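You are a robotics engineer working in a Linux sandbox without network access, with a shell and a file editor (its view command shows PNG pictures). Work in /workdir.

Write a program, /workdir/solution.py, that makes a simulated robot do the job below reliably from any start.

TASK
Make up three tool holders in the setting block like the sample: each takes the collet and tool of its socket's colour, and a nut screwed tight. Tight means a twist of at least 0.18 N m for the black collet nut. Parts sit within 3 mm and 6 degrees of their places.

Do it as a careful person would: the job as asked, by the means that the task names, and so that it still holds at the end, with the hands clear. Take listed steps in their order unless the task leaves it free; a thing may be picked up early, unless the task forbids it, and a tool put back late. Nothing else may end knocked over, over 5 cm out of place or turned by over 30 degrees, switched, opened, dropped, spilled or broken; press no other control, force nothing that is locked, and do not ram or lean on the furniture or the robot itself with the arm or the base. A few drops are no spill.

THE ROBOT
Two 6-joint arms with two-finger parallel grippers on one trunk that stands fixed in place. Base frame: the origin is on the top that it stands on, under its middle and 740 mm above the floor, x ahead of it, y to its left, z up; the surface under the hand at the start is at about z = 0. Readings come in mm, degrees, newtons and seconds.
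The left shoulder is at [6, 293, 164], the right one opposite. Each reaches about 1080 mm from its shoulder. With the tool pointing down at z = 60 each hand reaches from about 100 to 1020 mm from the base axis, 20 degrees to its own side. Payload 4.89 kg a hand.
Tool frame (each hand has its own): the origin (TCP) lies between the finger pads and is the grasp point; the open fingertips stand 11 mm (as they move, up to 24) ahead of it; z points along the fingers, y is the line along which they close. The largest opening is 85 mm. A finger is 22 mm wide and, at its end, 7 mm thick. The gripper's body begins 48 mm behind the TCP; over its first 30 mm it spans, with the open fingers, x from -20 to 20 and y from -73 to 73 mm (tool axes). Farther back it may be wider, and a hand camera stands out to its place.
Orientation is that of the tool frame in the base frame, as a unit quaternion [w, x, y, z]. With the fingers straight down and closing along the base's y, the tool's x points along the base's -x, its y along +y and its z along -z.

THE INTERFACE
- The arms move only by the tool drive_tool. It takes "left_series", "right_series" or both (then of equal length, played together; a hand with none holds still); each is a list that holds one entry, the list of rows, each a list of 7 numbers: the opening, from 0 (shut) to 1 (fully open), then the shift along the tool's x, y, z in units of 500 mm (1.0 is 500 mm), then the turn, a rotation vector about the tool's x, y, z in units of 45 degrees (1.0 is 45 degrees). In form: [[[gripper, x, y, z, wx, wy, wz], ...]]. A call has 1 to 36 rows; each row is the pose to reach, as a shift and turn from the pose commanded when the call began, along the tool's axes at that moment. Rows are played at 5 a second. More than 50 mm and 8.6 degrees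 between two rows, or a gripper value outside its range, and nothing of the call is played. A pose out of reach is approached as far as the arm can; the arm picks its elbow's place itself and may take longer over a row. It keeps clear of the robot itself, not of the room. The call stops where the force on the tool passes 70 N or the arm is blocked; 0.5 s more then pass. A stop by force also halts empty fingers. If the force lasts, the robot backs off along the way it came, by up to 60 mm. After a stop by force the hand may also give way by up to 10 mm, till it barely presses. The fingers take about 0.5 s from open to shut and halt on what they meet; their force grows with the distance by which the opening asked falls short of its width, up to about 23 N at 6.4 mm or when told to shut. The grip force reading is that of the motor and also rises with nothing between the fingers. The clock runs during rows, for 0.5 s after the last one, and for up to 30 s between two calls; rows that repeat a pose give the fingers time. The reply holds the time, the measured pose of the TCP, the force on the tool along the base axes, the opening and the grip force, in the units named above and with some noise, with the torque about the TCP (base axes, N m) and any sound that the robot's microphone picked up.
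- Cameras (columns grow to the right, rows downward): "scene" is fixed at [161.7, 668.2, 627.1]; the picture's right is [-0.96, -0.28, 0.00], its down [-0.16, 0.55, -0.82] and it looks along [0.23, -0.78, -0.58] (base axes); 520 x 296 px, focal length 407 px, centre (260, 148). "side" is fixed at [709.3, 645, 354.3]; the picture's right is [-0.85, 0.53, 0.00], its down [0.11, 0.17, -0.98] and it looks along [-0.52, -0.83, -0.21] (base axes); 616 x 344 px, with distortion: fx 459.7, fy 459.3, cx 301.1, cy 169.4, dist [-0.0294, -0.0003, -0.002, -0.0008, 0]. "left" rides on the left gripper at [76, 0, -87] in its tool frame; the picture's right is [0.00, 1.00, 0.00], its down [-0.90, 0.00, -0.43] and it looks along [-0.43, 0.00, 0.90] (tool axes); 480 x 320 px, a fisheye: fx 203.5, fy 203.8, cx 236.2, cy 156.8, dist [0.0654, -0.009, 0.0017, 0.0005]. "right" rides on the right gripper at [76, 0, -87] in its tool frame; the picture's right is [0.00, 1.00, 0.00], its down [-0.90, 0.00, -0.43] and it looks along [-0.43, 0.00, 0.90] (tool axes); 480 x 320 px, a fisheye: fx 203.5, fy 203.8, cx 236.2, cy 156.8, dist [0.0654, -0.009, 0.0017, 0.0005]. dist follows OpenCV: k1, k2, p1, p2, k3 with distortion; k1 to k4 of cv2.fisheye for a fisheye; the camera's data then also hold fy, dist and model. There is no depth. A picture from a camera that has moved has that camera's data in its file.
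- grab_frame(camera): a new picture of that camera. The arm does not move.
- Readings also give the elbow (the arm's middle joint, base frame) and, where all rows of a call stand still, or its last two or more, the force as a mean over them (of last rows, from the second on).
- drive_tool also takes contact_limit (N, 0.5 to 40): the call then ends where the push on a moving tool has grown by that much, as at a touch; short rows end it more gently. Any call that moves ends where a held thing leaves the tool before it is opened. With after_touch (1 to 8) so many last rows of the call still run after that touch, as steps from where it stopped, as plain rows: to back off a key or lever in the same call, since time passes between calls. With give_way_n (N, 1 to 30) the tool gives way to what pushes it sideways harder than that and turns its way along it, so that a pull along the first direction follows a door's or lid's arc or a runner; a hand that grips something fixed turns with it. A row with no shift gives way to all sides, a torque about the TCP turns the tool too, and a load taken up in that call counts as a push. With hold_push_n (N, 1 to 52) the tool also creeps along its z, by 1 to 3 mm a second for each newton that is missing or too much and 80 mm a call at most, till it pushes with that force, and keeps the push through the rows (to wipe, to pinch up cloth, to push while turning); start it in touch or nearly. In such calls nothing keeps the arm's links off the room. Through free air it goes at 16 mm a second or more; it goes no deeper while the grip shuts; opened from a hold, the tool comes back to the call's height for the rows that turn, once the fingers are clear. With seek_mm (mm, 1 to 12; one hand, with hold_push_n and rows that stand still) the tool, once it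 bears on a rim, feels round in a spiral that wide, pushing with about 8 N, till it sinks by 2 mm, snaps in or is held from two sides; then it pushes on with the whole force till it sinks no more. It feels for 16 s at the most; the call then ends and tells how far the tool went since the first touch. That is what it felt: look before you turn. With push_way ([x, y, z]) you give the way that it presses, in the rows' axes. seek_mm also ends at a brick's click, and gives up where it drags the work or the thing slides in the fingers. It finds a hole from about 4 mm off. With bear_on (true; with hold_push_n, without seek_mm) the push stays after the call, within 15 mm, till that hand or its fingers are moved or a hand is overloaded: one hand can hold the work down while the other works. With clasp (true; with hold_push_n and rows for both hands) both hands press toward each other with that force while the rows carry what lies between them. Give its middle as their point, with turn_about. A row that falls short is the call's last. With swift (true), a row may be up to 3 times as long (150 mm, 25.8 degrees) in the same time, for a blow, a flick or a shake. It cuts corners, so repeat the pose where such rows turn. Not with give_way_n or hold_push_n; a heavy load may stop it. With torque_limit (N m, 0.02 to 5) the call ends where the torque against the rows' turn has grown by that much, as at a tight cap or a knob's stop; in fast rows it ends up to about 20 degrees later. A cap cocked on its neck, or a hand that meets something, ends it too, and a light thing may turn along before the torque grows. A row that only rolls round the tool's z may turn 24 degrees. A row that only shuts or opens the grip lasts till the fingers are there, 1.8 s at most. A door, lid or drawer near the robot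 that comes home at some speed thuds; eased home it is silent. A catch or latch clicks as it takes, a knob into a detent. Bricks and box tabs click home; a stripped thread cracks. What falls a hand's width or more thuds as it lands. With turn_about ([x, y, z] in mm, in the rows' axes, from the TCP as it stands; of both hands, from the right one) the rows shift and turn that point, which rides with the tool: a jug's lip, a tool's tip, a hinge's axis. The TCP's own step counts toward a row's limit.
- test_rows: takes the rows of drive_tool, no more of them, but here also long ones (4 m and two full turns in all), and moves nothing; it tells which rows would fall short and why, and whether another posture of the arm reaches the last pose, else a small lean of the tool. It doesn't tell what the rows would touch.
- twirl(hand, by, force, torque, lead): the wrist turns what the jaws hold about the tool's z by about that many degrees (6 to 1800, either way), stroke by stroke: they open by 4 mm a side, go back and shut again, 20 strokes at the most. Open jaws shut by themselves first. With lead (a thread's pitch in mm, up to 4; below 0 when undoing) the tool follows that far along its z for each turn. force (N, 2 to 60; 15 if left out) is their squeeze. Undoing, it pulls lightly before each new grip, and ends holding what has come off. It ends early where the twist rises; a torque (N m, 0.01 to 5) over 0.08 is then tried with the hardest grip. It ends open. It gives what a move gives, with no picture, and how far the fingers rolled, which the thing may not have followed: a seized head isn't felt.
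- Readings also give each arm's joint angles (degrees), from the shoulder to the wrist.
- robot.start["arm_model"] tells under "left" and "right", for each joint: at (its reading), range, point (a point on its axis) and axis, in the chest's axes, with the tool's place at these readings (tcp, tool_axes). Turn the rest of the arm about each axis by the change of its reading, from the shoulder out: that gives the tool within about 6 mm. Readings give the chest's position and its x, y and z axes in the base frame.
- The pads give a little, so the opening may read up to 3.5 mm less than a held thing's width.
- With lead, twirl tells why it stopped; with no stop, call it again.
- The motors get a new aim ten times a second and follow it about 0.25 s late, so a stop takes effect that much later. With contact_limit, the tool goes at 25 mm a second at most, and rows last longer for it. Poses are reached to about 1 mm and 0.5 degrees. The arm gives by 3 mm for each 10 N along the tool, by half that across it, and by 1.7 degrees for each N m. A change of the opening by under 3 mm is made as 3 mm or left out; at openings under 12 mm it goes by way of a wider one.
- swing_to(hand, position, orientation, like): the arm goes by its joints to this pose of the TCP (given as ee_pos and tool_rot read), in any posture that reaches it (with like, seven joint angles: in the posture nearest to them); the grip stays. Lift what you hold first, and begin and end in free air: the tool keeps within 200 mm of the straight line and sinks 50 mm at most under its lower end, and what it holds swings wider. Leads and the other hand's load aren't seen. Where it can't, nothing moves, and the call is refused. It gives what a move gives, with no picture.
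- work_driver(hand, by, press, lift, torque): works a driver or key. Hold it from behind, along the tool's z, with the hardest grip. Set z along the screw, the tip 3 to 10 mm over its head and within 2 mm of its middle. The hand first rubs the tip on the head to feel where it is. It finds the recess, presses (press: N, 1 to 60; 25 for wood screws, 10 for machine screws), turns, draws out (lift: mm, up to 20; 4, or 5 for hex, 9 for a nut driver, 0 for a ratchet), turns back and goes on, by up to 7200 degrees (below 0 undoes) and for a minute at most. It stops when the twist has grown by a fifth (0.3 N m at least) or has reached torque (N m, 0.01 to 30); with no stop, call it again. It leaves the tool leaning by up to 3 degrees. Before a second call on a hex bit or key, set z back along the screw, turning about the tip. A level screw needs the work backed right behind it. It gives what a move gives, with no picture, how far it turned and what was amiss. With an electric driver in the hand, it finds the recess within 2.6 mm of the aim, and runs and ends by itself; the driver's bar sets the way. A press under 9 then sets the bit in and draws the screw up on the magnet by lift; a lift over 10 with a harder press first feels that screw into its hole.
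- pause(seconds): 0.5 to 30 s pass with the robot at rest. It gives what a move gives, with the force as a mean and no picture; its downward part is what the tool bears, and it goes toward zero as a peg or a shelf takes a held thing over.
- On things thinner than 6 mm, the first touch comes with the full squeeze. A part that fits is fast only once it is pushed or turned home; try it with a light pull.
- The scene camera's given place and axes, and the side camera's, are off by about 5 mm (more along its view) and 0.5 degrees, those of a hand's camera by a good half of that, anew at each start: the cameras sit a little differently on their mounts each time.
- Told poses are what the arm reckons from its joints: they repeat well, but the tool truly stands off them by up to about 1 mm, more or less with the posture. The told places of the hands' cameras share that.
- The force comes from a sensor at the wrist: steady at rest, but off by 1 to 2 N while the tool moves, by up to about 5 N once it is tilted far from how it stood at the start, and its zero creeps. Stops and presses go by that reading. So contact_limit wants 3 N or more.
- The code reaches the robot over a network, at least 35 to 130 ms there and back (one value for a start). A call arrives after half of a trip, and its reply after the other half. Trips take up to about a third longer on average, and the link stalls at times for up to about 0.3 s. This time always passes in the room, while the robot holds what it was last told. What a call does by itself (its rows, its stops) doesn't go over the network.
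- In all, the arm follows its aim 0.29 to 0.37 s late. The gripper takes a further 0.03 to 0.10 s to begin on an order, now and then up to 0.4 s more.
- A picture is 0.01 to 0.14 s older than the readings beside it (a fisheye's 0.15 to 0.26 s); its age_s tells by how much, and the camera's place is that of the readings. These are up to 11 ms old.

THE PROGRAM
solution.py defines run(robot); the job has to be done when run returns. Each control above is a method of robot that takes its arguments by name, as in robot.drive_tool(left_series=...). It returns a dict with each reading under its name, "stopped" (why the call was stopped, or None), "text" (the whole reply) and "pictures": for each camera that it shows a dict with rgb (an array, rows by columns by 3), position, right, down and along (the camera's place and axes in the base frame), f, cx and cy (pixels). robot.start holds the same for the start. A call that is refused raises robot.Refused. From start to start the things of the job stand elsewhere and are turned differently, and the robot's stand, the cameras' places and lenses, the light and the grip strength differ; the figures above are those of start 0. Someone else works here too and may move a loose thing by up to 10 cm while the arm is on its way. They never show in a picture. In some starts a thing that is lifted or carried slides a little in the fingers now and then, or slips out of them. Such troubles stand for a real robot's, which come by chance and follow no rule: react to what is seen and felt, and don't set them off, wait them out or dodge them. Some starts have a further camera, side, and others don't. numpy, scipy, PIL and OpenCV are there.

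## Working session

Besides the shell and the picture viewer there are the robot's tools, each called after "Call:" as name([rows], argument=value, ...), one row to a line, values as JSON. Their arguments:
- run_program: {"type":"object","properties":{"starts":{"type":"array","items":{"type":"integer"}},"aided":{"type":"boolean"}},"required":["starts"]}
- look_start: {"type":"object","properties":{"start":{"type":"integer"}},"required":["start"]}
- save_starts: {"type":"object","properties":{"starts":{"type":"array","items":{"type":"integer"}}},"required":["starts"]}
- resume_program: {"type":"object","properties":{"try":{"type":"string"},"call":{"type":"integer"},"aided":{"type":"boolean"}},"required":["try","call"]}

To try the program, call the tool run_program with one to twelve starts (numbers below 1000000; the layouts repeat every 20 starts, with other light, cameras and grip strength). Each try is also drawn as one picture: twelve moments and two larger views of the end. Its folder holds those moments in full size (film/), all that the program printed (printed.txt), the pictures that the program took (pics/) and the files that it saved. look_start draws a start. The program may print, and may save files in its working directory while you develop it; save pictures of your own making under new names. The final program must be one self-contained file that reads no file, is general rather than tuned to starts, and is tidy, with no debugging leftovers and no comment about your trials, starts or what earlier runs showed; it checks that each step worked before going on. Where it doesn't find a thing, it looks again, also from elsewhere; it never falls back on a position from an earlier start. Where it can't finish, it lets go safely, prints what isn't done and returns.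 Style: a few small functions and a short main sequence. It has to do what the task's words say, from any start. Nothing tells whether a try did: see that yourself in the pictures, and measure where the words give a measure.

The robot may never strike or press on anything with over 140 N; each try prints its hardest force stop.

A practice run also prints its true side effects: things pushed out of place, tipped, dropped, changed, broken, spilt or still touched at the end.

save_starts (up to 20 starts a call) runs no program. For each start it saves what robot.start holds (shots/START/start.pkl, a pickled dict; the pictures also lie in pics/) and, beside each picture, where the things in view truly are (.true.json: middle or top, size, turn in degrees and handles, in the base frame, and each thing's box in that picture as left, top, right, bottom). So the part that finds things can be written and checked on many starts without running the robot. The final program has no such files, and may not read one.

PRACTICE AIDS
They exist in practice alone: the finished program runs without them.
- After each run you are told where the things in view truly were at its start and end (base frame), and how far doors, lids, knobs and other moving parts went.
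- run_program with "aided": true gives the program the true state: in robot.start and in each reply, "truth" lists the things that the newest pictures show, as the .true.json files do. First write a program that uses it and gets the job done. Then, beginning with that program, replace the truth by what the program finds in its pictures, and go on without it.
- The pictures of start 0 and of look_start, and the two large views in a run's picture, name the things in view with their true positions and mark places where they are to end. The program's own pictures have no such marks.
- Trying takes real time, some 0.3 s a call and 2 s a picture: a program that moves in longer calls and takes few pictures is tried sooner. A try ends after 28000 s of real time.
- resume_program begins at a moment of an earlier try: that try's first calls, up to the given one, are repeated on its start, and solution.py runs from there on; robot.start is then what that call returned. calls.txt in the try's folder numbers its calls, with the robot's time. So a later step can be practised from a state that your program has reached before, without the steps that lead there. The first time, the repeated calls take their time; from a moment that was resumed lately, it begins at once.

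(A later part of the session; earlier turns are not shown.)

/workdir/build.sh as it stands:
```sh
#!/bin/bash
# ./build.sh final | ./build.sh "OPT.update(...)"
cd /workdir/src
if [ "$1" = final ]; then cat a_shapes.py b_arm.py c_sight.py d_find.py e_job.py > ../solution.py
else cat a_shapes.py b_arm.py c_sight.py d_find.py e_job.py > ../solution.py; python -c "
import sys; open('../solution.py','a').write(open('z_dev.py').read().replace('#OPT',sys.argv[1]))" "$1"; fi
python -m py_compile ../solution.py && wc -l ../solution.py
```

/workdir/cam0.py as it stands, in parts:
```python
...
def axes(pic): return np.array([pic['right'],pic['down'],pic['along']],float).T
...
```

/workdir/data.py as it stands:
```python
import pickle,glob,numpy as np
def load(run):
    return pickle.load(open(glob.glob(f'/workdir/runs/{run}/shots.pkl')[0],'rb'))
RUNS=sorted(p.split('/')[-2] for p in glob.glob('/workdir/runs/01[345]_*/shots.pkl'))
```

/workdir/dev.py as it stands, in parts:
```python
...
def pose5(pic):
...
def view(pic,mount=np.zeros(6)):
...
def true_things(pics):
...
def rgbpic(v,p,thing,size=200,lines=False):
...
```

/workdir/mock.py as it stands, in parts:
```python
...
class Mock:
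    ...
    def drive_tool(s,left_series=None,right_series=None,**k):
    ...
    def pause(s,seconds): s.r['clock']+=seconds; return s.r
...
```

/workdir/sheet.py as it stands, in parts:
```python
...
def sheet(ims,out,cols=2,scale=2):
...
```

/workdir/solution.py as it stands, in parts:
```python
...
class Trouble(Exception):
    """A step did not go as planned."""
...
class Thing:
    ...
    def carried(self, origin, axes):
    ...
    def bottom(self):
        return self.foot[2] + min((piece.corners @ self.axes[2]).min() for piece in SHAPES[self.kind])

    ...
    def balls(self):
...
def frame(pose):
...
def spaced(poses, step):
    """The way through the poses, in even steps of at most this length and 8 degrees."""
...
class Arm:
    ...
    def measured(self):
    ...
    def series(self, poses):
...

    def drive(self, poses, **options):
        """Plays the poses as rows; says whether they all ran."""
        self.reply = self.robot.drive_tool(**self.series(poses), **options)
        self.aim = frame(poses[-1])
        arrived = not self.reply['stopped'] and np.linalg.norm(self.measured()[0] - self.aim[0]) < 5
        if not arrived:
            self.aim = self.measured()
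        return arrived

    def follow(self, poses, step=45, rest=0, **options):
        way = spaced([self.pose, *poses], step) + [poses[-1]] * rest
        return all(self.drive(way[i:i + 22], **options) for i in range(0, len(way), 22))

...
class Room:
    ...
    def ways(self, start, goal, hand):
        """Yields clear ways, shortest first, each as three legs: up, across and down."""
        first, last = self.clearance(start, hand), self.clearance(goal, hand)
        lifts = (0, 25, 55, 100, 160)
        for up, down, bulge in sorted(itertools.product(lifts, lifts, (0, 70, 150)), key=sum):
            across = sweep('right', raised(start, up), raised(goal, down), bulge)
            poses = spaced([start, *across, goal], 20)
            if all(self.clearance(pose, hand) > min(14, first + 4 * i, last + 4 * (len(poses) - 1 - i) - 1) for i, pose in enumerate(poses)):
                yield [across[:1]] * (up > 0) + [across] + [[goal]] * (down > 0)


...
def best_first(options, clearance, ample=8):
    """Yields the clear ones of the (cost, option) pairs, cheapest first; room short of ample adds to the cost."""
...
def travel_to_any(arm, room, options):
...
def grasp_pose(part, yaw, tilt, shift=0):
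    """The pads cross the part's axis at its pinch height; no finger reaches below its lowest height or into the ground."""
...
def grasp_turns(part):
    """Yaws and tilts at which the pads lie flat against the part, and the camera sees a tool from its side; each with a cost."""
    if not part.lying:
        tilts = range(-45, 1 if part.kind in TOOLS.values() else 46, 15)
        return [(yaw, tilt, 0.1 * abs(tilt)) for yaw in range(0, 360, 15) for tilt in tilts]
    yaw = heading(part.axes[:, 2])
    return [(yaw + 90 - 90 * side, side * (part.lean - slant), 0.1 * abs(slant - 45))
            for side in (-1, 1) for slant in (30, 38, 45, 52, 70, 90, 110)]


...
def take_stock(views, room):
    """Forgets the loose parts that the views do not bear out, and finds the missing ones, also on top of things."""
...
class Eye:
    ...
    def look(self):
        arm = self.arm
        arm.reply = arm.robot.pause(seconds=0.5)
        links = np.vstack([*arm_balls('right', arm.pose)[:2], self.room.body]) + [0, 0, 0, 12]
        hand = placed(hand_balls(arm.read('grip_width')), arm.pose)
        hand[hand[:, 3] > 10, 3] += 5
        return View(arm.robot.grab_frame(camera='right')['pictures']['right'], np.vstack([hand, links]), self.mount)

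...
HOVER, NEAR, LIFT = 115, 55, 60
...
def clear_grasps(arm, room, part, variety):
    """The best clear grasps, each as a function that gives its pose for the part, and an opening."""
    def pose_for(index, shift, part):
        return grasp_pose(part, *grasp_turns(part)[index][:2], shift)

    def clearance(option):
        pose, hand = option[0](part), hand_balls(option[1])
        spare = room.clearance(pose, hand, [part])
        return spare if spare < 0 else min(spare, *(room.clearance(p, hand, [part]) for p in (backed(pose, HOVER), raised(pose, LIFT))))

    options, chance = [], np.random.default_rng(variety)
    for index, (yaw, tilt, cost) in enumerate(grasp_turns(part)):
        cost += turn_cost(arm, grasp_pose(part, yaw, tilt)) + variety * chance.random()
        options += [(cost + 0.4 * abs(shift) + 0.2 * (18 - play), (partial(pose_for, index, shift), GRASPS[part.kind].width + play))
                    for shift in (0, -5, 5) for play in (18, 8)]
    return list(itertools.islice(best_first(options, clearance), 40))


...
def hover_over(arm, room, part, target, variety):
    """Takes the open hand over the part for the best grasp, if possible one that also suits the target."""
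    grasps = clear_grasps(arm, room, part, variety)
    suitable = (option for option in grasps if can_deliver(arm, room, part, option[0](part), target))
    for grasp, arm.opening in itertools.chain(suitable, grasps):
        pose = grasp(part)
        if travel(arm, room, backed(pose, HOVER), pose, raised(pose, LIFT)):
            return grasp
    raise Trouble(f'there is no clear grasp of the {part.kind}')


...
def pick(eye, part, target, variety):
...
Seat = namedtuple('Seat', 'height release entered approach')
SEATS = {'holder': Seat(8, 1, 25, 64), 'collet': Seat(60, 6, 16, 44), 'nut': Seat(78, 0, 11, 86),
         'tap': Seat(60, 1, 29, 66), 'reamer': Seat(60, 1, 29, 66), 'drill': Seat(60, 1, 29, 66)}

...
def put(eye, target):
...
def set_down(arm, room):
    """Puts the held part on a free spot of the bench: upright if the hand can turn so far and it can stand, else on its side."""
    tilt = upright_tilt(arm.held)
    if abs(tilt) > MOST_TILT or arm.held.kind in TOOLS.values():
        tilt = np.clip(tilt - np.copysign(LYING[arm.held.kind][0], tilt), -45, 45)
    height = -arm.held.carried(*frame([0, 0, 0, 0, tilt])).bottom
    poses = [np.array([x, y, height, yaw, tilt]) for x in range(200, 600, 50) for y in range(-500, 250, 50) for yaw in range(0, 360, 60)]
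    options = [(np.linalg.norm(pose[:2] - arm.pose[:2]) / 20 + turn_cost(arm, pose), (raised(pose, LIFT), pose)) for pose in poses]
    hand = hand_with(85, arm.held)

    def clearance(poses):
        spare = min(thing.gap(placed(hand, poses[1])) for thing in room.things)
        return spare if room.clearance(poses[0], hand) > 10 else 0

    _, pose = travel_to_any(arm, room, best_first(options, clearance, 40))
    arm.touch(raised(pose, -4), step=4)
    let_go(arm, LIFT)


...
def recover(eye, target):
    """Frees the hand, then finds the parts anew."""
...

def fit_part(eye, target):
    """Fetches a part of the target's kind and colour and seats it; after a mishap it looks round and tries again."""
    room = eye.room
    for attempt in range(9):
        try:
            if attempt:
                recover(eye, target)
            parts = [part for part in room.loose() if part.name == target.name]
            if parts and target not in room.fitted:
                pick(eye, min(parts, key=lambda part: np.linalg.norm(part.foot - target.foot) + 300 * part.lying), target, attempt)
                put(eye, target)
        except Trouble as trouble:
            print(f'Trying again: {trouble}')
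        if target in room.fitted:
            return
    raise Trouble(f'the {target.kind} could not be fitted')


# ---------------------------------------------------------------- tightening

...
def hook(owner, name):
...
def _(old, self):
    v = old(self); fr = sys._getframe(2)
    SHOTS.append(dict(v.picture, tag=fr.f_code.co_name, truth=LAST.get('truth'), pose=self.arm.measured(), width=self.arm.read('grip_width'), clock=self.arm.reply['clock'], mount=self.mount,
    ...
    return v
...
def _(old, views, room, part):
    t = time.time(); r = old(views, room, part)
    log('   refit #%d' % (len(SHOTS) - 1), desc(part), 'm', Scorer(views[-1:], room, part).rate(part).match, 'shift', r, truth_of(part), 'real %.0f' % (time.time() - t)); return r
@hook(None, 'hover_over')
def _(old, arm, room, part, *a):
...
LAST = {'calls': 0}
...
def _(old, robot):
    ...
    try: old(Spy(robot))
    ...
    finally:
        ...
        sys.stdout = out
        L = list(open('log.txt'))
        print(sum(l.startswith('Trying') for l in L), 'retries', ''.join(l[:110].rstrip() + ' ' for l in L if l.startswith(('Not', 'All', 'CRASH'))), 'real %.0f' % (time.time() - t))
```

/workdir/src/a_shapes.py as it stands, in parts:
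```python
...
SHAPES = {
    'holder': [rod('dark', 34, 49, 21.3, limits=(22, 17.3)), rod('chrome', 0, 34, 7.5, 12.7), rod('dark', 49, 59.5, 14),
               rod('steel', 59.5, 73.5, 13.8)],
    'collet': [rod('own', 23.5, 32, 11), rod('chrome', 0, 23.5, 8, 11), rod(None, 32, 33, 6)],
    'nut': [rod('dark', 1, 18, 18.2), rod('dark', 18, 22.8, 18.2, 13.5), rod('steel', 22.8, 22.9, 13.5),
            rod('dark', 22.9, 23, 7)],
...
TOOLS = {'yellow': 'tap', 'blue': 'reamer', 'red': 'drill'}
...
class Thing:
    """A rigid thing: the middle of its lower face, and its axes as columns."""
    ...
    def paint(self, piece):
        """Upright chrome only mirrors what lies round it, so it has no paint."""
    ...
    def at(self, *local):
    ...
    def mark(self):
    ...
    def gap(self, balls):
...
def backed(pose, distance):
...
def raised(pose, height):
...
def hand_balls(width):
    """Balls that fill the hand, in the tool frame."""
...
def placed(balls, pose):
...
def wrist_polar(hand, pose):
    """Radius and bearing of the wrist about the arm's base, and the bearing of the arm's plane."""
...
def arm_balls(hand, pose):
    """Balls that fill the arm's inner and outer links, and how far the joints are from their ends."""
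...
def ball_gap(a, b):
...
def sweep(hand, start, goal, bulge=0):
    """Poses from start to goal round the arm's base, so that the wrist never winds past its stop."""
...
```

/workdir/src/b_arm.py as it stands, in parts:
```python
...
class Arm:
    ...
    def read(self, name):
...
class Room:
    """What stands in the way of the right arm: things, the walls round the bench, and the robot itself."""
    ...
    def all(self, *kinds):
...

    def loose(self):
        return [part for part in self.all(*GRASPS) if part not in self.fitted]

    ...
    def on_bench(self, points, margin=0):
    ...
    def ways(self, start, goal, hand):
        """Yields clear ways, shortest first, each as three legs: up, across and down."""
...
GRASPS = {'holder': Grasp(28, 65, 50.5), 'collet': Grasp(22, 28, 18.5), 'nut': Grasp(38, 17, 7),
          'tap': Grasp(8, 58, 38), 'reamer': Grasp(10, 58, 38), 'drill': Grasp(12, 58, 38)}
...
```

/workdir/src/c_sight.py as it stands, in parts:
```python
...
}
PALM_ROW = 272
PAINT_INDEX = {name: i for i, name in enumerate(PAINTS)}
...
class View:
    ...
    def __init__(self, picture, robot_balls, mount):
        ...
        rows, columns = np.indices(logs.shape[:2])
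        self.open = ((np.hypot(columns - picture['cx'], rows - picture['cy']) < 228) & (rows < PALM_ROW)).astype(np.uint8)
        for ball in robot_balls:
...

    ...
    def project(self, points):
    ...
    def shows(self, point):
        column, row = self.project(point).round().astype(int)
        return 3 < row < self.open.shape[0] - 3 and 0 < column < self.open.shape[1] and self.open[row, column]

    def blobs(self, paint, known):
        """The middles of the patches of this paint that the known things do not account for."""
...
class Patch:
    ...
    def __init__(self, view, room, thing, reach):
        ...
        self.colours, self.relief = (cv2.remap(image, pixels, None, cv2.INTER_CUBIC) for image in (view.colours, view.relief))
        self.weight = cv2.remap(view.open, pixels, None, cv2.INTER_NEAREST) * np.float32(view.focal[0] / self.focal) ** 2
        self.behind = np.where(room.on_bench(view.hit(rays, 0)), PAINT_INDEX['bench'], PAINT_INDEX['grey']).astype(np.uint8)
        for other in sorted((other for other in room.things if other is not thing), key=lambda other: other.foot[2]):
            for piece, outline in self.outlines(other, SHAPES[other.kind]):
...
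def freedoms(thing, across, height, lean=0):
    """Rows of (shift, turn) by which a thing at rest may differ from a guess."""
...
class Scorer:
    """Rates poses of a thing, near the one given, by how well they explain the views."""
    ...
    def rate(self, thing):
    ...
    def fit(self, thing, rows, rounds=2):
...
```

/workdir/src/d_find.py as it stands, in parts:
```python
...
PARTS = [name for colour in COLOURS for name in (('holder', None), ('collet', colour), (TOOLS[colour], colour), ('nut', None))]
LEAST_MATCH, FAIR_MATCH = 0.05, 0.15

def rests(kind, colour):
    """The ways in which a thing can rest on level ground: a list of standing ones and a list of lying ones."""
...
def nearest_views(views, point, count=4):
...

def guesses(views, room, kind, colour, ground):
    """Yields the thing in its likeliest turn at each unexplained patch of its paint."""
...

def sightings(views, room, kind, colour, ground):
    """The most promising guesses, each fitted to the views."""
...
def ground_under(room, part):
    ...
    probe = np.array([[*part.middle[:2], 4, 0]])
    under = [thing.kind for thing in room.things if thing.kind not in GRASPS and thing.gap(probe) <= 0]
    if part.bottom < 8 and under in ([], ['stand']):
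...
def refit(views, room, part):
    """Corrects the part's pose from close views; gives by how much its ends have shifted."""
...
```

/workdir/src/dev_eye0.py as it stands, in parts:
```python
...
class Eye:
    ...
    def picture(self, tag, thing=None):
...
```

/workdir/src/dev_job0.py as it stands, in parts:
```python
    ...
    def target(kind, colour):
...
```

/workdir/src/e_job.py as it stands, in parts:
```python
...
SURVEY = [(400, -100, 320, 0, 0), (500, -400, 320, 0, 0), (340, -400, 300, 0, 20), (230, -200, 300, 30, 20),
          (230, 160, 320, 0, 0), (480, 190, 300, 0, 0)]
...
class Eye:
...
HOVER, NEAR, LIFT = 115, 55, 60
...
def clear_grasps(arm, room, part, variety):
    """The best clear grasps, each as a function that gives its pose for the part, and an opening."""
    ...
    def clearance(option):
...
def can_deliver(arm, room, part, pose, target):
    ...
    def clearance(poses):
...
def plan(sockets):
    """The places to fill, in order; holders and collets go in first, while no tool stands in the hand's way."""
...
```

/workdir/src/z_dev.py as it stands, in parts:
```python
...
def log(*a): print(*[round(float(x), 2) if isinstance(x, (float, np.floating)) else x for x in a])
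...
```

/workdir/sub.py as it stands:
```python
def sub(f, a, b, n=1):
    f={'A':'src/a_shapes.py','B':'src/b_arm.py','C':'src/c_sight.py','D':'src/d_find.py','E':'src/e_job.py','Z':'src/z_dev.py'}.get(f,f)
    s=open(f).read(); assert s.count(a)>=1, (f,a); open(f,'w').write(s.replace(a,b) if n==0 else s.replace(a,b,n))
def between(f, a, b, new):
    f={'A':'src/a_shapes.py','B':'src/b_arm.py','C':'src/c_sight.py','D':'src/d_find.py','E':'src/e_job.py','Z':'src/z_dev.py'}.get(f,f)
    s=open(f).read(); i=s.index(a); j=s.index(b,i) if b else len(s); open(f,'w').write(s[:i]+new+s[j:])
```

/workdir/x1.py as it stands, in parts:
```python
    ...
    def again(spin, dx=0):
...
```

View /workdir/v/a.png

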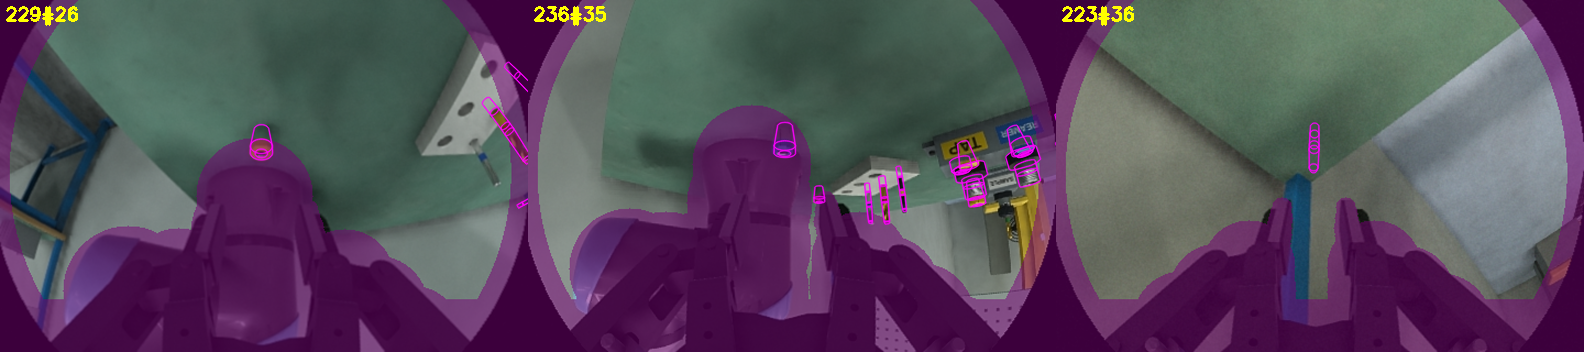

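```bash
cd /workdir; cat > q17.py <<'EOF'
exec(open('dev.py').read())
import re
ims=[]
for d in sorted(glob.glob('runs/019_*')):
    run=d[5:]; S=load(run); n=int(open(d+'/log.txt').read().split()[1]); p=S[n+0]
    mount=p['mount']; room=Room(); room.bench=p['bench']; room.things=[Thing(*t) for t in p['room']]
    views=[view(s,mount) for s in S[:n]]
    found=[t for t in room.things if t.kind=='reamer']; room.things=[t for t in room.things if t.kind!='reamer']
    stand=room.all('stand')[0]; out=[]
    tr=[t for t in true_things(S[:n]) if t.kind=='reamer'][0]
    loc=[(t.kind,((t.foot-stand.foot)@stand.axes)[:2].round(1).tolist()) for t in room.all('tap','drill')]
    for x,y in itertools.product((-50,0,50),(-25,25)):
        t=Thing('reamer',stand.at(x,y,4),colour='blue'); sc=Scorer(nearest_views(views,t.mark),room,t); f=sc.fit(t,freedoms(t,3,0),1)
        out.append(('%.2f'%f.match)+'*'*int(np.linalg.norm(t.foot-tr.foot)<10))
        if np.linalg.norm(t.foot-tr.foot)<10:
            each=[Scorer([v],room,t).rate(f.thing) for v in nearest_views(views,t.mark)]
            if run[-3:] in('223','229','236','224'): ims+=[rgbpic(v,pp,f.thing,170) for v,pp in zip(nearest_views(views,t.mark),sc.patches)]
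    print(run[-3:],n,'found' if found and np.linalg.norm(found[0].foot-tr.foot)<10 else 'MISSED',out,['%.2f/%.0f'%(e.match,e.area) for e in each],loc, mount.round(1))
sheet(ims,'v/a.png',8,1)
EOF
python q17.py
```

```text
220 9 MISSED ['0.73*', '-0.67', '0.00', '-0.64', '-0.55', '-0.17'] ['0.35/27', '0.92/23', '0.25/4'] [('tap', [50.0, -25.4]), ('drill', [-0.7, -25.2])] [ 1.3 -1.8 -1.2 -0.5 -0.2  0.1]
221 11 found ['0.49*', '-0.48', '0.00', '-0.42', '-0.53', '-0.48'] ['-0.00/108', '0.72/101', '0.84/84', '0.09/26'] [('tap', [49.9, -24.9]), ('drill', [-0.1, -25.3])] [ 0.5  0.8  1.   0.2  0.2 -0.1]
223 10 MISSED ['0.63*', '-0.44', '0.00', '-0.25', '-0.09', '-0.40'] ['0.52/62', '0.06/26', '0.76/24', '0.79/20'] [('tap', [50.6, -25.4]), ('drill', [0.2, -24.8])] [ 0.9 -0.6  2.9  0.4 -0.2 -0.2]
224 10 found ['0.41*', '-0.43', '0.00', '-0.30', '-0.18', '-0.19'] ['0.13/62', '0.69/41', '-0.01/26', '0.66/24'] [('drill', [0.0, -25.2]), ('tap', [50.0, -25.1])] [ 3.8  0.2 -2.  -0.   0.1 -0.2]
225 11 found ['0.47*', '-0.46', '0.00', '-0.41', '-0.62', '-0.43'] ['-0.02/104', '0.76/91', '0.77/90', '-0.04/25'] [('drill', [-0.2, -24.9]), ('tap', [49.7, -25.0])] [ 3.   1.6 -4.3 -0.  -0.2  0.1]
228 11 found ['0.68*', '-0.54', '0.00', '-0.49', '-0.38', '-0.47'] ['0.52/107', '0.70/99', '0.79/85', '0.23/26'] [('drill', [-0.4, -25.0]), ('tap', [49.7, -25.3])] [-2.4 -0.9  3.   0.1 -0.1  0.4]
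229 11 MISSED ['0.31*', '-0.43', '0.00', '-0.45', '-0.47', '-0.41'] ['-0.19/112', '0.67/101', '0.75/93', '-0.52/28'] [('drill', [-0.6, -25.0]), ('tap', [49.7, -25.3])] [-0.1 -2.9 10.3  0.1 -0.  -0.1]
230 10 found ['0.28*', '-0.37', '0.00', '-0.21', '-0.53', '-0.54'] ['-0.03/61', '0.11/25', '0.67/24', '0.51/19'] [('tap', [49.3, -25.3]), ('drill', [-0.6, -25.2])] [-0.9  0.8 -2.5 -0.2 -0.2  0.1]
233 11 found ['0.51*', '-0.59', '0.00', '-0.40', '-0.40', '-0.45'] ['0.04/104', '0.72/87', '0.81/84', '0.17/26'] [('drill', [0.1, -25.4]), ('tap', [50.0, -25.4])] [-0.7 -0.2  0.  -0.  -0.1 -0.1]
234 11 found ['0.58*', '-0.57', '0.00', '-0.46', '-0.61', '-0.36'] ['-0.06/107', '0.83/91', '0.82/92', '0.75/42'] [('drill', [-0.5, -25.0]), ('tap', [49.8, -25.0])] [-0.3  0.6 -0.2  0.2 -0.2  0. ]
236 10 MISSED ['0.25*', '-0.59', '0.00', '-0.41', '-0.27', '-0.59'] ['-0.05/109', '1.12/27', '0.70/46', '-0.57/26'] [('tap', [50.1, -24.8]), ('drill', [0.2, -24.6])] [ 2.7  1.8  4.5 -0.2  0.  -0.1]
237 11 found ['0.52*', '-0.41', '0.00', '-0.31', '-0.57', '-0.47'] ['0.17/110', '0.76/93', '0.81/89', '-0.25/26'] [('drill', [-0.4, -25.2]), ('tap', [49.6, -25.6])] [ 3.   0.3  2.5 -0.5  0.1 -0.1]
```

View /workdir/v/a.png

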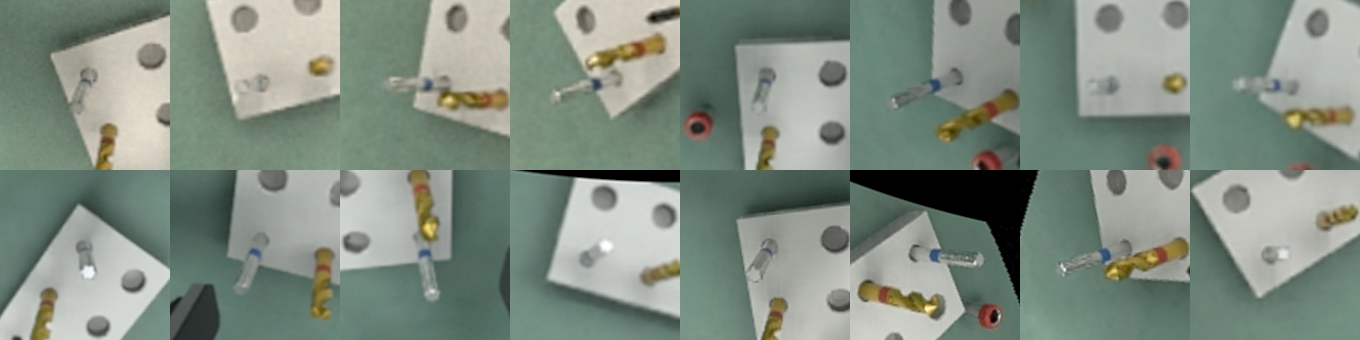

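```bash
cd /workdir; python - <<'EOF'
from sub import *
# robot mask by depth
between('C',"        self.open = (","        green =",'''        self.depth = np.where((np.hypot(columns - picture['cx'], rows - picture['cy']) < 228) & (rows < PALM_ROW), FAR, 0).astype(np.float32)
        for ball in sorted(robot_balls, key=lambda ball: -np.linalg.norm(ball[:3] - self.position)):
            distance = np.linalg.norm(ball[:3] - self.position)
            if ball[3] < 0.8 * distance and (ball[:3] - self.position) @ self.axes[:, 2] > 0:
                radius = round(1.08 * picture['f'] * np.arcsin((ball[3] + 1) / distance))
                cv2.circle(self.depth, tuple(self.project(ball[:3]).round().astype(int)), radius, distance, -1)
        self.depth[PALM_ROW:] = 0
        self.open = (self.depth == FAR).astype(np.uint8)
''')
sub('C',"np.where((np.hypot(columns - picture['cx'], rows - picture['cy']) < 228) & (rows < PALM_ROW), FAR, 0).astype(np.float32)\n","np.full(logs.shape[:2], FAR, np.float32)\n")
sub('C',"        self.depth[PALM_ROW:] = 0\n","        self.depth[(rows > PALM_ROW) | (np.hypot(columns - picture['cx'], rows - picture['cy']) > 228)] = 0\n")
sub('C',"PALM_ROW = 272","PALM_ROW, FAR = 272, 9999")
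sub('C',"0 < column < self.open.shape[1] and self.open[row, column]","0 < column < self.open.shape[1] and self.depth[row, column] > np.linalg.norm(point - self.position) + 30")
sub('C','''        self.weight = cv2.remap(view.open, pixels, None, cv2.INTER_NEAREST) * np.float32(view.focal[0] / self.focal) ** 2
''','''        depth = cv2.remap(view.depth, pixels, None, cv2.INTER_NEAREST)
        self.weight = (depth > distance + 30) * np.float32(view.focal[0] / self.focal) ** 2
''')
sub('C','''        for other in sorted((other''','''        self.behind[depth < FAR] = PAINT_INDEX['dark']
        for other in sorted((other''')
between('D',"def guesses(","def sightings",'''def is_ground(room, point, height):
    probe = np.array([[*point[:2], height - 12, 10]])
    return room.on_bench(point, 50) and (height == 0 or any(thing.gap(probe) <= 0 for thing in room.fixtures()))


def guesses(views, room, kind, colour, ground):
    """Yields the thing in its likeliest turn at each unexplained patch of its paint, and a tool in each hole of the stand."""
    for group in rests(kind, colour):
        points = [view.point(pixel, ground + group[0].mark[2]) for view in views
                  for pixel in view.blobs(group[0].paint(SHAPES[kind][0]), room.things)[:10]]
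        if kind in TOOLS.values() and not group[0].lying:
            points = [stand.at(*hole) + group[0].mark for stand in room.all('stand') for hole in STAND_HOLES] + points
        tried = []
        for point in points:
            if is_ground(room, point, ground) and all(np.linalg.norm(point - p) > 4 for p in tried) and len(near := nearest_views(views, point)) > 1:
                tried.append(point)
                things = [replace(rest, foot=rest.foot + point - rest.mark) for rest in group]
                yield max(map(Scorer(near, room, things[0], 30).rate, things), key=lambda fit: fit.gain)


''')
sub('D',"LEAST_MATCH, FAIR","STAND_HOLES = [(x, y, 4) for x in (-50, 0, 50) for y in (-25, 25)]\nLEAST_MATCH, FAIR")
sub('D',"for thing in room.things if thing.kind not in GRASPS and thing.gap(probe) <= 0]","for thing in room.fixtures() if thing.gap(probe) <= 0]")
sub('B','''    def loose(self):''','''    def fixtures(self):
        return [thing for thing in self.things if thing.kind not in GRASPS]

    def loose(self):''')
EOF
cat > q18.py <<'EOF'
exec(open('dev.py').read()); exec(open('src/e_job.py').read())
np.set_printoptions(suppress=True,precision=1,linewidth=200)
def state(run,i):
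    S=load(run); p=S[i]; room=Room(); room.bench=p['bench']; room.body=BODY; room.things=[Thing(*t) for t in p['room']]; return S,p,room
class FakeArm:
    def __init__(s,pose): s.pose=pose; s.opening=85; s.held=None
if __name__=='__main__':
  for run,i in (('019_start229',26),('019_start236',35)):
    S,p,room=state(run,i); part=min(room.all('collet'),key=lambda t:np.linalg.norm(t.foot-p['pose'][0]))
    v=view(p,p['mount']); print(refit([v],room,part),part.foot,Scorer([v],room,part).rate(part)[1:])
  start=pose5(p)
  for w in (40,85): print(w,room.clearance(start,hand_balls(w)),[len(next(room.ways(start,np.array(g,float),hand_balls(w)),[])) for g in SURVEY])
  for h in (0,25,55,100,160): 
    q=raised(start,h); inner,outer,j=arm_balls('right',q); hand=placed(hand_balls(85),q); print(h,j,ball_gap(hand,inner)-30,ball_gap(outer[9:],inner[:15])-35,ball_gap(np.vstack([hand,inner[7:],outer]),room.body)-15)
  arm=FakeArm(pose5(S[34])); target=plan(room.all('socket'))[4]
  for g,o in clear_grasps(arm,room,part,0)[::3]:
    q=g(part); t=time.time(); print(q,o,round(room.clearance(q,hand_balls(o),[part]),1),can_deliver(arm,room,part,q,target),len(next(room.ways(arm.pose,backed(q,HOVER),hand_balls(o)),[])),round(time.time()-t,1))
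EOF
python q18.py
```

```text
1.2240197582595465 [ 105.9 -289.3    0. ] (np.float64(216.56866455078125), np.float64(260.97003173828125), np.float64(0.799234746224468))
3.8653236005403446 [  20.4 -309.6    0. ] (np.float64(165.90267944335938), np.float64(223.7689971923828), np.float64(0.7096864059643799))
40 23.774382328092116 [0, 0, 0, 0, 0, 0]
85 23.774382328092116 [0, 0, 0, 0, 0, 0]
0 8.774382328092116 79.62158161938967 160.04470409631108 74.60854778315652
25 8.774382328092116 75.2388018817291 170.54667820907895 72.89749891905888
55 8.774382328092116 74.72367847563316 184.23984267771903 67.88708164884892
100 8.774382328092116 83.59256234099317 203.2985332149533 59.91048285233069
160 8.774382328092116 109.9464581565914 227.9798028233784 49.9420726579869
[  13.2 -297.    42.6  120.    45. ] 40 21.1 True 0 2.6
[  13.2 -297.    42.6  300.   -45. ] 40 21.1 True 0 2.5
[  11.4 -294.    39.   120.    45. ] 40 17.5 True 0 2.6
[   4.8 -300.6   39.   330.   -45. ] 40 17.0 True 1 0.1
[  12.7 -301.8   46.1  135.    45. ] 40 15.7 True 3 0.5
[   7.7 -296.8   39.   315.   -45. ] 40 17.5 True 2 0.7
[  13.2 -297.    42.6  300.   -45. ] 30 20.3 True 0 3.0
[  13.4 -297.4   42.4  300.   -30. ] 30 18.5 True 1 0.1
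[  11.4 -294.    39.   120.    45. ] 30 16.8 True 0 2.8
[   7.7 -296.8   39.   135.    45. ] 30 16.8 True 0 2.4
[   7.7 -296.8   39.   315.   -45. ] 30 16.8 True 2 0.6
[  11.4 -294.    39.   300.   -45. ] 30 16.8 True 0 2.3
```

```bash
cd /workdir; cat > q19.py <<'EOF'
exec(open('q18.py').read().split("if __name__")[0])
S,p,room=state('019_start236',35); start=pose5(p); print(start,wrist_polar('right',start), pose5(S[34]))
for g in (SURVEY[0],SURVEY[3]):
  for q in sweep('right',raised(start,55),np.array(g,float)):
    inner,outer,j=arm_balls('right',q); hand=placed(hand_balls(85),q); print(q,np.array(wrist_polar('right',q)),np.array([j,ball_gap(hand,inner)-30,ball_gap(outer[9:],inner[:15])-35,ball_gap(np.vstack([hand,inner[7:],outer]),room.body)-15]))
t=time.time(); [room.clearance(start,hand_balls(85)) for _ in range(100)]; print(time.time()-t)
EOF
python q19.py; grep -B4 -A3 "fell short" runs/019_start221/log.txt runs/019_start233/log.txt | cut -c18-200; grep -B6 -A6 "no clear way" runs/019_start234/log.txt | cut -c1-180; grep -B5 -A5 "met some" runs/019_start230/log.txt | cut -c1-200
```

```text
[ -45.7 -241.   121.1  -45.1  -44.8] (np.float64(375.4468077175212), np.float64(127.00465427247717), np.float64(106.09422255925713)) [ 210.7 -166.8  174.7  -60.1   45.9]
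[ -45.7 -241.   176.1  -45.1  -44.8] [375.4 127.  106.1] [  8.8  74.7 184.2  67.9]
[  -9.3 -189.3  189.2  -41.   -40.7] [383.8 119.4  99. ] [ 20.  105.7 190.4  14.1]
[  30.  -142.7  202.3  -36.9  -36.6] [392.1 111.8  91.8] [ 31.3 135.4 194.6 -32.5]
[  71.5 -102.4  215.3  -32.8  -32.6] [400.4 104.2  84.6] [ 42.6 170.3 198.5 -34.4]
[114.6 -69.5 228.4 -28.7 -28.5] [408.7  96.6  77.4] [ 53.9 206.2 203.3  -7.7]
[158.7 -44.7 241.5 -24.6 -24.4] [417.   88.9  70.2] [ 65.2 238.1 209.5  34.7]
[203.  -29.  254.6 -20.5 -20.4] [425.3  81.3  63. ] [ 76.5 265.7 217.   83. ]
[246.7 -22.9 267.7 -16.4 -16.3] [433.6  73.7  55.7] [ 87.9 288.7 225.5 132.2]
[289.1 -26.8 280.8 -12.3 -12.2] [442.   66.1  48.5] [ 99.2 308.3 231.9 181.4]
[329.3 -41.  293.8  -8.2  -8.1] [450.3  58.5  41.2] [110.6 319.8 238.7 220.6]
[366.5 -65.5 306.9  -4.1  -4.1] [458.6  50.9  33.9] [122.  311.3 245.7 209. ]
[ 400. -100.  320.    0.    0.] [466.9  43.3  26.6] [133.4 302.5 249.7 199.9]
[ -45.7 -241.   176.1  -45.1  -44.8] [375.4 127.  106.1] [  8.8  74.7 184.2  67.9]
[  -6.2 -189.8  187.4  -38.3  -38.9] [373.7 119.8  98.7] [ 23.  102.1 183.1  20.5]
[  30.1 -145.2  198.6  -31.5  -33. ] [371.9 112.5  91.4] [ 37.1 130.3 181.3 -12.5]
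[  62.9 -108.9  209.9  -24.6  -27.1] [370.1 105.3  84. ] [ 51.3 161.5 181.  -10.1]
[ 92.2 -82.  221.2 -17.8 -21.2] [368.4  98.   76.7] [ 65.5 186.5 183.3  -8.1]
[118.  -65.6 232.4 -11.  -15.3] [366.6  90.7  69.3] [ 79.7 205.5 188.3  13.1]
[140.9 -60.4 243.7  -4.2  -9.4] [364.8  83.5  61.9] [ 93.9 215.7 194.6  46.2]
[161.3 -66.6 254.9   2.7  -3.6] [363.1  76.2  54.6] [108.1 219.6 201.1  83.2]
[179.8 -84.3 266.2   9.5   2.3] [361.3  69.   47.2] [122.3 212.  208.8 123.6]
[ 197.  -113.   277.5   16.3    8.2] [359.5  61.7  39.9] [136.5 199.5 217.5 166.6]
[ 213.5 -152.   288.7   23.2   14.1] [357.8  54.5  32.5] [150.7 187.2 225.9 196.2]
[ 230. -200.  300.   30.   20.] [356.   47.2  25.1] [155.1 173.  231.2 198.4]
0.20173025131225586
/log.txt-   insert holder [199.4 141.4 83.5 -89.1 -0.3] call 111
/log.txt-   STOP the force on the tool changed by as much at [199.9 142.1 86.9 -89.1 0.0] aim [199.2 141.8 83.5 -89.1 -0.3] F [0.7 0.3 -4.4] w 28.1 t 187.6 call 114
/log.txt-      in True [0.9 -0.2 -1.0 3.1 0.6]
/log.txt-   STOP short at [440.9 -126.3 152.6 -119.7 -0.2] aim [440.1 -127.0 157.6 -120.0 0.0] F [0.7 -0.2 0.4] w 40.5 t 212.5 call 121
/log.txt:Trying again: the arm fell short
/log.txt-PICK collet/yellow [440.1 -127.0 -0.0] lean 0 hd 0 [440.1 -127.0 42.6 240.0 0.0] open 40 t 216.1 real 2
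/log.txt-   refit #20 collet/yellow [441.1 -126.7 0.0] lean 0 hd 0 m 0.67 shift 1.11  [err [1.1 -0.7 -0.5] true tilt 0 yaw 142.0] real 0
/log.txt-   refit #21 collet/yellow [441.2 -126.8 0.0] lean 0 hd 0 m 0.57 shift 0.07  [err [1.2 -0.8 -0.5] true tilt 0 yaw 142.0] real 0

/log.txt-   STOP short at [206.4 137.7 150.5 -0.2 -0.5] aim [205.7 142.6 152.1 -0.2 0.3] F [1.6 5.8 5.9] w 11.9 t 676.3 call 307
/log.txt-      in False [7.3 -3.2 26.9 -0.2 -0.4]
/log.txt-   inspect #45 True drill/red [199.4 140.9 59.2] lean 0 hd -90 m 0.27  [err [-0.6 -1.1 -1.2] true tilt 0 yaw -74.0]
/log.txt-   STOP short at [336.4 275.9 135.7 -60.0 -0.9] aim [337.4 278.0 143.8 -60.0 0.0] F [-0.7 -1.3 0.0] w 56.4 t 698.2 call 323
/log.txt:Trying again: the arm fell short
/log.txt-PICK nut [337.4 278.0 -1.0] lean 0 hd 0 [337.4 278.0 28.8 300.0 0.0] open 56 t 702.8 real 2
/log.txt-   refit #46 nut [337.8 278.3 -1.0] lean 0 hd 0 m 0.59 shift 0.51  [err [0.8 -0.7 -1.5] true tilt 0 yaw -82.0] real 0
/log.txt-   refit #47 nut [337.9 278.1 -1.0] lean 0 hd 0 m 0.48 shift 0.26  [err [0.9 -0.9 -1.5] true tilt 0 yaw -82.0] real 0

/log.txt-   refit #26 collet/blue [317.6 -10.6 8.2] lean 0 hd 0 m 0.5 shift 0.35  [err [-1.4 0.4 -0.3] true tilt 0 yaw -173.0] real 0
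/log.txt-   refit #27 collet/blue [317.6 -10.6 8.3] lean 0 hd 0 m 0.49 shift 0.11  [err [-1.4 0.4 -0.2] true tilt 0 yaw -173.0] real 0
/log.txt-   STOP short at [323.4 -11.9 50.8 -104.5 -0.1] aim [317.6 -10.6 50.9 -105.0 0.0] F [17.1 -5.6 -0.6] w 22.4 t 242.9 call 160
/log.txt-   STOP short at [318.1 -10.6 109.8 -105.1 -0.1] aim [323.4 -11.9 110.8 -104.5 -0.1] F [0.5 0.0 -1.3] w 21.1 t 244.4 call 161
/log.txt:Trying again: the arm fell short
/log.txt-   STOP the force on the tool changed by as much at [450.5 0.2 43.6 -120.0 -0.4] aim [450.0 0.0 38.6 -120.0 -0.1] F [0.5 -0.1 0.6] w 21.1 t 252.1 call 167
/log.txt-   SET DOWN at [450.5 0.2 103.6 -120.0 -0.4]
/log.txt-STOCK #29 2 views, real 0 gone [] missing []
STOCK #24 3 views, real 1 gone [] missing []
     new collet/yellow [397.2 -141.1 8.0] lean 83 hd 0 0.42
   refit #26 collet/yellow [397.3 -142.2 8.1] lean 83 hd 3 m 0.44 shift 1.14  [err [0.6 -0.4 0.1] true tilt 83 yaw -83.0] real 0
PICK collet/yellow [397.3 -142.2 8.1] lean 83 hd 3 [422.5 -141.0 31.9 2.6 -7.0] open 40 t 244.3 real 3
   refit #27 collet/yellow [397.5 -141.3 8.1] lean 83 hd 1 m 0.42 shift 0.87  [err [0.9 -0.1 0.1] true tilt 83 yaw -83.0] real 0
   refit #28 collet/yellow [397.1 -141.0 8.1] lean 83 hd 0 m 0.35 shift 0.48  [err [0.5 0.0 0.1] true tilt 83 yaw -83.0] real 0
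Trying again: there is no clear way
   STOP the force on the tool changed by as much at [400.1 -99.9 32.0 0.1 -7.0] aim [400.0 -100.0 28.0 0.0 -7.0] F [0.0 0.1 0.5] w 21.1 t 261.2 call 175
   SET DOWN at [400.1 -99.9 92.0 0.1 -7.0]
STOCK #31 3 views, real 1 gone [] missing []
     new collet/yellow [374.6 -100.1 8.2] lean 83 hd -0 0.41
   refit #33 collet/yellow [374.9 -100.3 8.1] lean 83 hd 1 m 0.41 shift 0.73  [err [1.3 0.1 0.1] true tilt 83 yaw -84.0] real 0
PICK collet/yellow [374.9 -100.3 8.1] lean 83 hd 1 [407.4 -99.6 31.5 1.3 13.0] open 40 t 294.8 real 3
   refit #34 collet/yellow [374.9 -99.7 8.1] lean 83 hd -1 m 0.45 shift 0.69  [err [1.3 0.0 0.1] true tilt 83 yaw -84.0] real 0
   refit #35 collet/yellow [374.7 -100.0 8.1] lean 83 hd 0 m 0.43 shift 0.45  [err [1.1 0.1 0.1] true tilt 83 yaw -84.0] real 0
Trying again: there is no clear way
   STOP the force on the tool changed by as much at [399.9 -49.9 31.5 -240.3 13.0] aim [400.0 -50.0 27.7 -240.0 13.1] F [-0.1 0.3 -0.2] w 21.1 t 314.5 call 223
   SET DOWN at [399.9 -49.9 91.5 -240.3 13.0]
STOCK #38 3 views, real 0 gone [] missing []
     new collet/yellow [416.6 -78.9 8.1] lean 83 hd 120 0.4
   refit #40 collet/yellow [417.1 -78.6 8.1] lean 83 hd 120 m 0.46 shift 0.59  [err [-0.2 -0.5 0.1] true tilt 83 yaw 36.0] real 0
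PICK collet/yellow [417.1 -78.6 8.1] lean 83 hd 120 [397.8 -45.4 29.1 300.2 -31.0] open 40 t 344.8 real 6
      in True [0.0 0.0 0.0 -360.0 0.0]
PICK nut [231.3 -62.5 -1.1] lean 0 hd 0 [231.3 -62.5 28.7 345.0 0.0] open 56 t 473.1 real 3
   refit #38 nut [231.5 -62.4 -1.0] lean 0 hd 0 m 0.6 shift 0.19  [err [-0.5 -0.4 -1.5] true tilt 0 yaw -70.0] real 0
   refit #39 nut [231.6 -62.5 -1.0] lean 0 hd 0 m 0.49 shift 0.18  [err [-0.4 -0.5 -1.5] true tilt 0 yaw -70.0] real 0
   STOP the force on the tool changed by as much at [231.8 -61.9 38.3 -14.9 0.2] aim [231.6 -62.5 28.8 -15.0 0.0] F [0.6 0.4 1.7] w 56.8 t 480.0 call 258
Trying again: the fingers met something on the way to the nut
   inspect #42 False nut [298.7 -130.2 82.7] lean 0 hd -90 m -0.31  [err [-1.3 72.8 9.2] true tilt 0 yaw -81.0]
STOCK #42 3 views, real 1 gone [] missing []
     new nut [210.3 -113.6 -0.9] lean 0 hd 0 0.74
PICK nut [210.3 -113.6 -0.9] lean 0 hd 0 [210.3 -113.6 28.9 300.0 0.0] open 56 t 501.6 real 3
   refit #43 nut [210.5 -113.6 -1.0] lean 0 hd 0 m 0.62 shift 0.24  [err [-0.5 -0.6 -1.5] true tilt 0 yaw -68.0] real 0
```

```bash
cd /workdir; python - <<'EOF'
from sub import *
sub('A',"return self.foot[2] + min((piece.corners @ self.axes[2]).min() for piece in SHAPES[self.kind])","return self.foot[2] + min(0, *((piece.corners @ self.axes[2]).min() for piece in SHAPES[self.kind]))")
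between('B',"    def drive(self","    def follow",'''    def is_there(self):
        return np.linalg.norm(self.measured()[0] - self.aim[0]) < 4

    def drive(self, poses, **options):
        """Plays the poses as rows; says whether they all ran."""
        self.reply = self.robot.drive_tool(**self.series(poses), **options)
        self.aim = frame(poses[-1])
        if not self.reply['stopped'] and not self.is_there():
            self.reply = self.robot.pause(seconds=1)
        arrived = not self.reply['stopped'] and self.is_there()
        if self.reply['stopped'] or (not arrived and np.linalg.norm(self.read('wrist_force')) < 8):
            self.aim = self.measured()
        return arrived

    def rest(self):
        """Lets the hand come to rest in free air, and goes on from where it then is."""
        self.reply = self.robot.pause(seconds=0.5)
        self.aim = self.measured()

''')
sub('E',"        arm.reply = arm.robot.pause(seconds=0.5)\n","        arm.rest()\n")
between('B',"        for up, down, bulge in","                yield [across",'''        for up, down, bulge in sorted(itertools.product(lifts, lifts, (0, 70, -90, 150)), key=lambda detour: np.abs(detour).sum()):
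            across = sweep('right', raised(start, up), raised(goal, down), bulge)
            poses = spaced([start, *across, goal], 20)
            if all(self.clearance(poses[i], hand) > min(14, first + 4 * i - 1, last + 4 * (len(poses) - 1 - i) - 1)
                   for i in sorted(range(len(poses)), key=lambda i: i % 5)):
''')
sub('B',"for side in (-1, 1) for slant in (30, 38, 45, 52, 70, 90, 110)]","for side in (1, -1) for slant in (45, 38, 52, 30, 70, 90, 110)]")
sub('E','''        return spare if spare < 0 else min(spare, *(room.clearance(p, hand, [part]) for p in (backed(pose, HOVER), raised(pose, LIFT))))
''','''        later = [(backed(pose, HOVER), hand), (pose, shut), (raised(pose, LIFT), shut)] * int(spare > 0)
        return min([spare] + [room.clearance(*state, [part]) for state in later])
''')
sub('E',"    options, chance = [], np.random.default_rng(variety)","    options, chance, shut = [], np.random.default_rng(variety), hand_balls(GRASPS[part.kind].width)")
sub('E',"suitable = (option for option in grasps if can_deliver(","suitable = (option for option in grasps if target and can_deliver(")
sub('E',"Seat(60, 1, 29, 66)","Seat(60, 1, 27, 66)",0)
between('E',"    def clearance(poses):\n        spare = min(thing.gap","    _, pose = travel_to_any(arm, room, best_first(options, clearance, 40))",'''    def clearance(poses):
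        part = arm.held.carried(*frame(poses[1]))
        regrasp = grasp_pose(part, *grasp_turns(part)[0][:2]) if part.lying else poses[1]
        if min(room.clearance(pose, hand) for pose in (poses[0], backed(regrasp, 70), backed(regrasp, HOVER))) < 10:
            return 0
        return min(thing.gap(placed(hand, poses[1])) for thing in room.things)

''')
between('E',"def fit_part(","# ---------------------------------------------------------------- tightening",'''def fetch(eye, target, variety):
    """Brings the best placed part to the target; if a loose neighbour hems it in, moves that aside instead."""
    arm, room = eye.arm, eye.room
    parts = [part for part in room.loose() if part.name == target.name]
    if not parts:
        raise Trouble(f'no {target.kind} is to be seen')
    part = min(parts, key=lambda part: np.linalg.norm(part.foot - target.foot) + 300 * part.lying)
    if not clear_grasps(arm, room, part, variety):
        for other in sorted(room.loose(), key=lambda other: other.gap(part.balls())):
            if other is not part and other.gap(part.balls()) < 40 and clear_grasps(arm, room, other, variety):
                pick(eye, other, None, variety)
                return set_down(arm, room)
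    pick(eye, part, target, variety)
    put(eye, target)


def fit_part(eye, target):
    """Seats a part of the target's kind and colour; after a mishap it looks round and tries again."""
    for attempt in range(10):
        try:
            if attempt:
                recover(eye, target)
            if target not in eye.room.fitted:
                fetch(eye, target, attempt)
        except Trouble as trouble:
            print(f'Trying again: {trouble}')
        if target in eye.room.fitted:
            return
    raise Trouble(f'the {target.kind} could not be fitted')


''')
sub('Z',"    v = old(self); fr","    aim = self.arm.aim[0]; v = old(self); LAST['drift'] = max(LAST.get('drift', 0), np.linalg.norm(aim - self.arm.aim[0])); fr")
sub('Z',"'real %.0f' % (time.time() - t))\n@hook(None, 'run')","XX") if False else None
sub('Z',"'CRASH'))), 'real %.0f' % (time.time() - t))","'CRASH'))), 'drift %.1f' % LAST.get('drift', 0), 'real %.0f' % (time.time() - t))")
EOF
cat > lint.py <<'EOF'
import ast,builtins
t=ast.parse(open('/workdir/solution.py').read()); W=list(ast.walk(t))
names={n.id for n in W if isinstance(n,ast.Name) and isinstance(n.ctx,ast.Load)}
defs={n.id for n in W if isinstance(n,ast.Name) and not isinstance(n.ctx,ast.Load)}|{n.name for n in W if isinstance(n,(ast.FunctionDef,ast.ClassDef,ast.ExceptHandler))}|{a.arg for a in W if isinstance(a,ast.arg)}|{(a.asname or a.name) for n in W if isinstance(n,(ast.Import,ast.ImportFrom)) for a in n.names}
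print('undefined',names-defs-set(dir(builtins)),'unused',defs-names-{n.attr for n in W if isinstance(n,ast.Attribute)}-{'_','run','__init__',None})
EOF
./build.sh "OPT.update(twirl=False, drop=0.5)"; python lint.py; cat > q19.py <<'EOF'
exec(open('q18.py').read().split("if __name__")[0])
S,p,room=state('019_start236',35); start=pose5(p); t=time.time()
print([len(next(room.ways(start,np.array(g,float),hand_balls(85)),[])) for g in SURVEY],time.time()-t)
part=min(room.all('collet'),key=lambda t:np.linalg.norm(t.foot-p['pose'][0])); arm=FakeArm(pose5(S[34])); target=plan(room.all('socket'))[4]
for g,o in clear_grasps(arm,room,part,0)[:8]:
    q=g(part); t=time.time(); print(q,o,can_deliver(arm,room,part,q,target),len(next(room.ways(arm.pose,backed(q,HOVER),hand_balls(o)),[])),round(time.time()-t,1))
S,p,room=state('019_start220',19); part=[t for t in room.things if t.lying][0]; arm=FakeArm(pose5(p))
print(len(clear_grasps(arm,room,part,0)),[(o.kind,round(o.gap(part.balls())),len(clear_grasps(arm,room,o,0))) for o in room.loose() if o.gap(part.balls())<40])
for run in ('220','223','229','236'):
    S=load('019_start'+run); n=int(open('runs/019_start'+run+'/log.txt').read().split()[1]); S,p,room=state('019_start'+run,n); room.things=[t for t in room.things if t.kind!='reamer']
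    views=[view(s,p['mount']) for s in S[:n]]; t=time.time(); take_stock(views,room); print([t.foot for t in room.all('reamer')],time.time()-t)
EOF
python q19.py
```

```text
1268 ../solution.py
undefined set() unused {'__getattr__'}
[1, 1, 1, 1, 0, 0] 1.4677786827087402
[  16.8 -297.9   43.7  120.    45. ] 40 True 0 1.0
[  13.7 -300.3   43.7  135.    45. ] 40 True 2 0.5
[  13.7 -300.3   43.7  315.   -45. ] 40 True 2 0.2
[  16.8 -297.9   43.7  300.   -45. ] 40 True 1 0.2
[  17.  -298.4   43.5  300.   -30. ] 40 True 1 0.1
[  20.4 -297.    43.5  285.   -30. ] 40 True 1 0.2
[  16.8 -297.9   43.7  120.    45. ] 30 True 0 1.1
[  15.  -294.9   40.1  120.    45. ] 40 True 0 1.1
0 [('nut', 1, 40), ('holder', -17, 0)]
[array([ 238.6, -520.9,    1.6])] 2.2240281105041504
[array([ 313.9, -472.2,    4. ])] 1.613504409790039
[array([ 370.7, -339.6,   -0.5])] 2.713796854019165
[array([ 295.7, -346.3,    3.5])] 2.234684705734253
```

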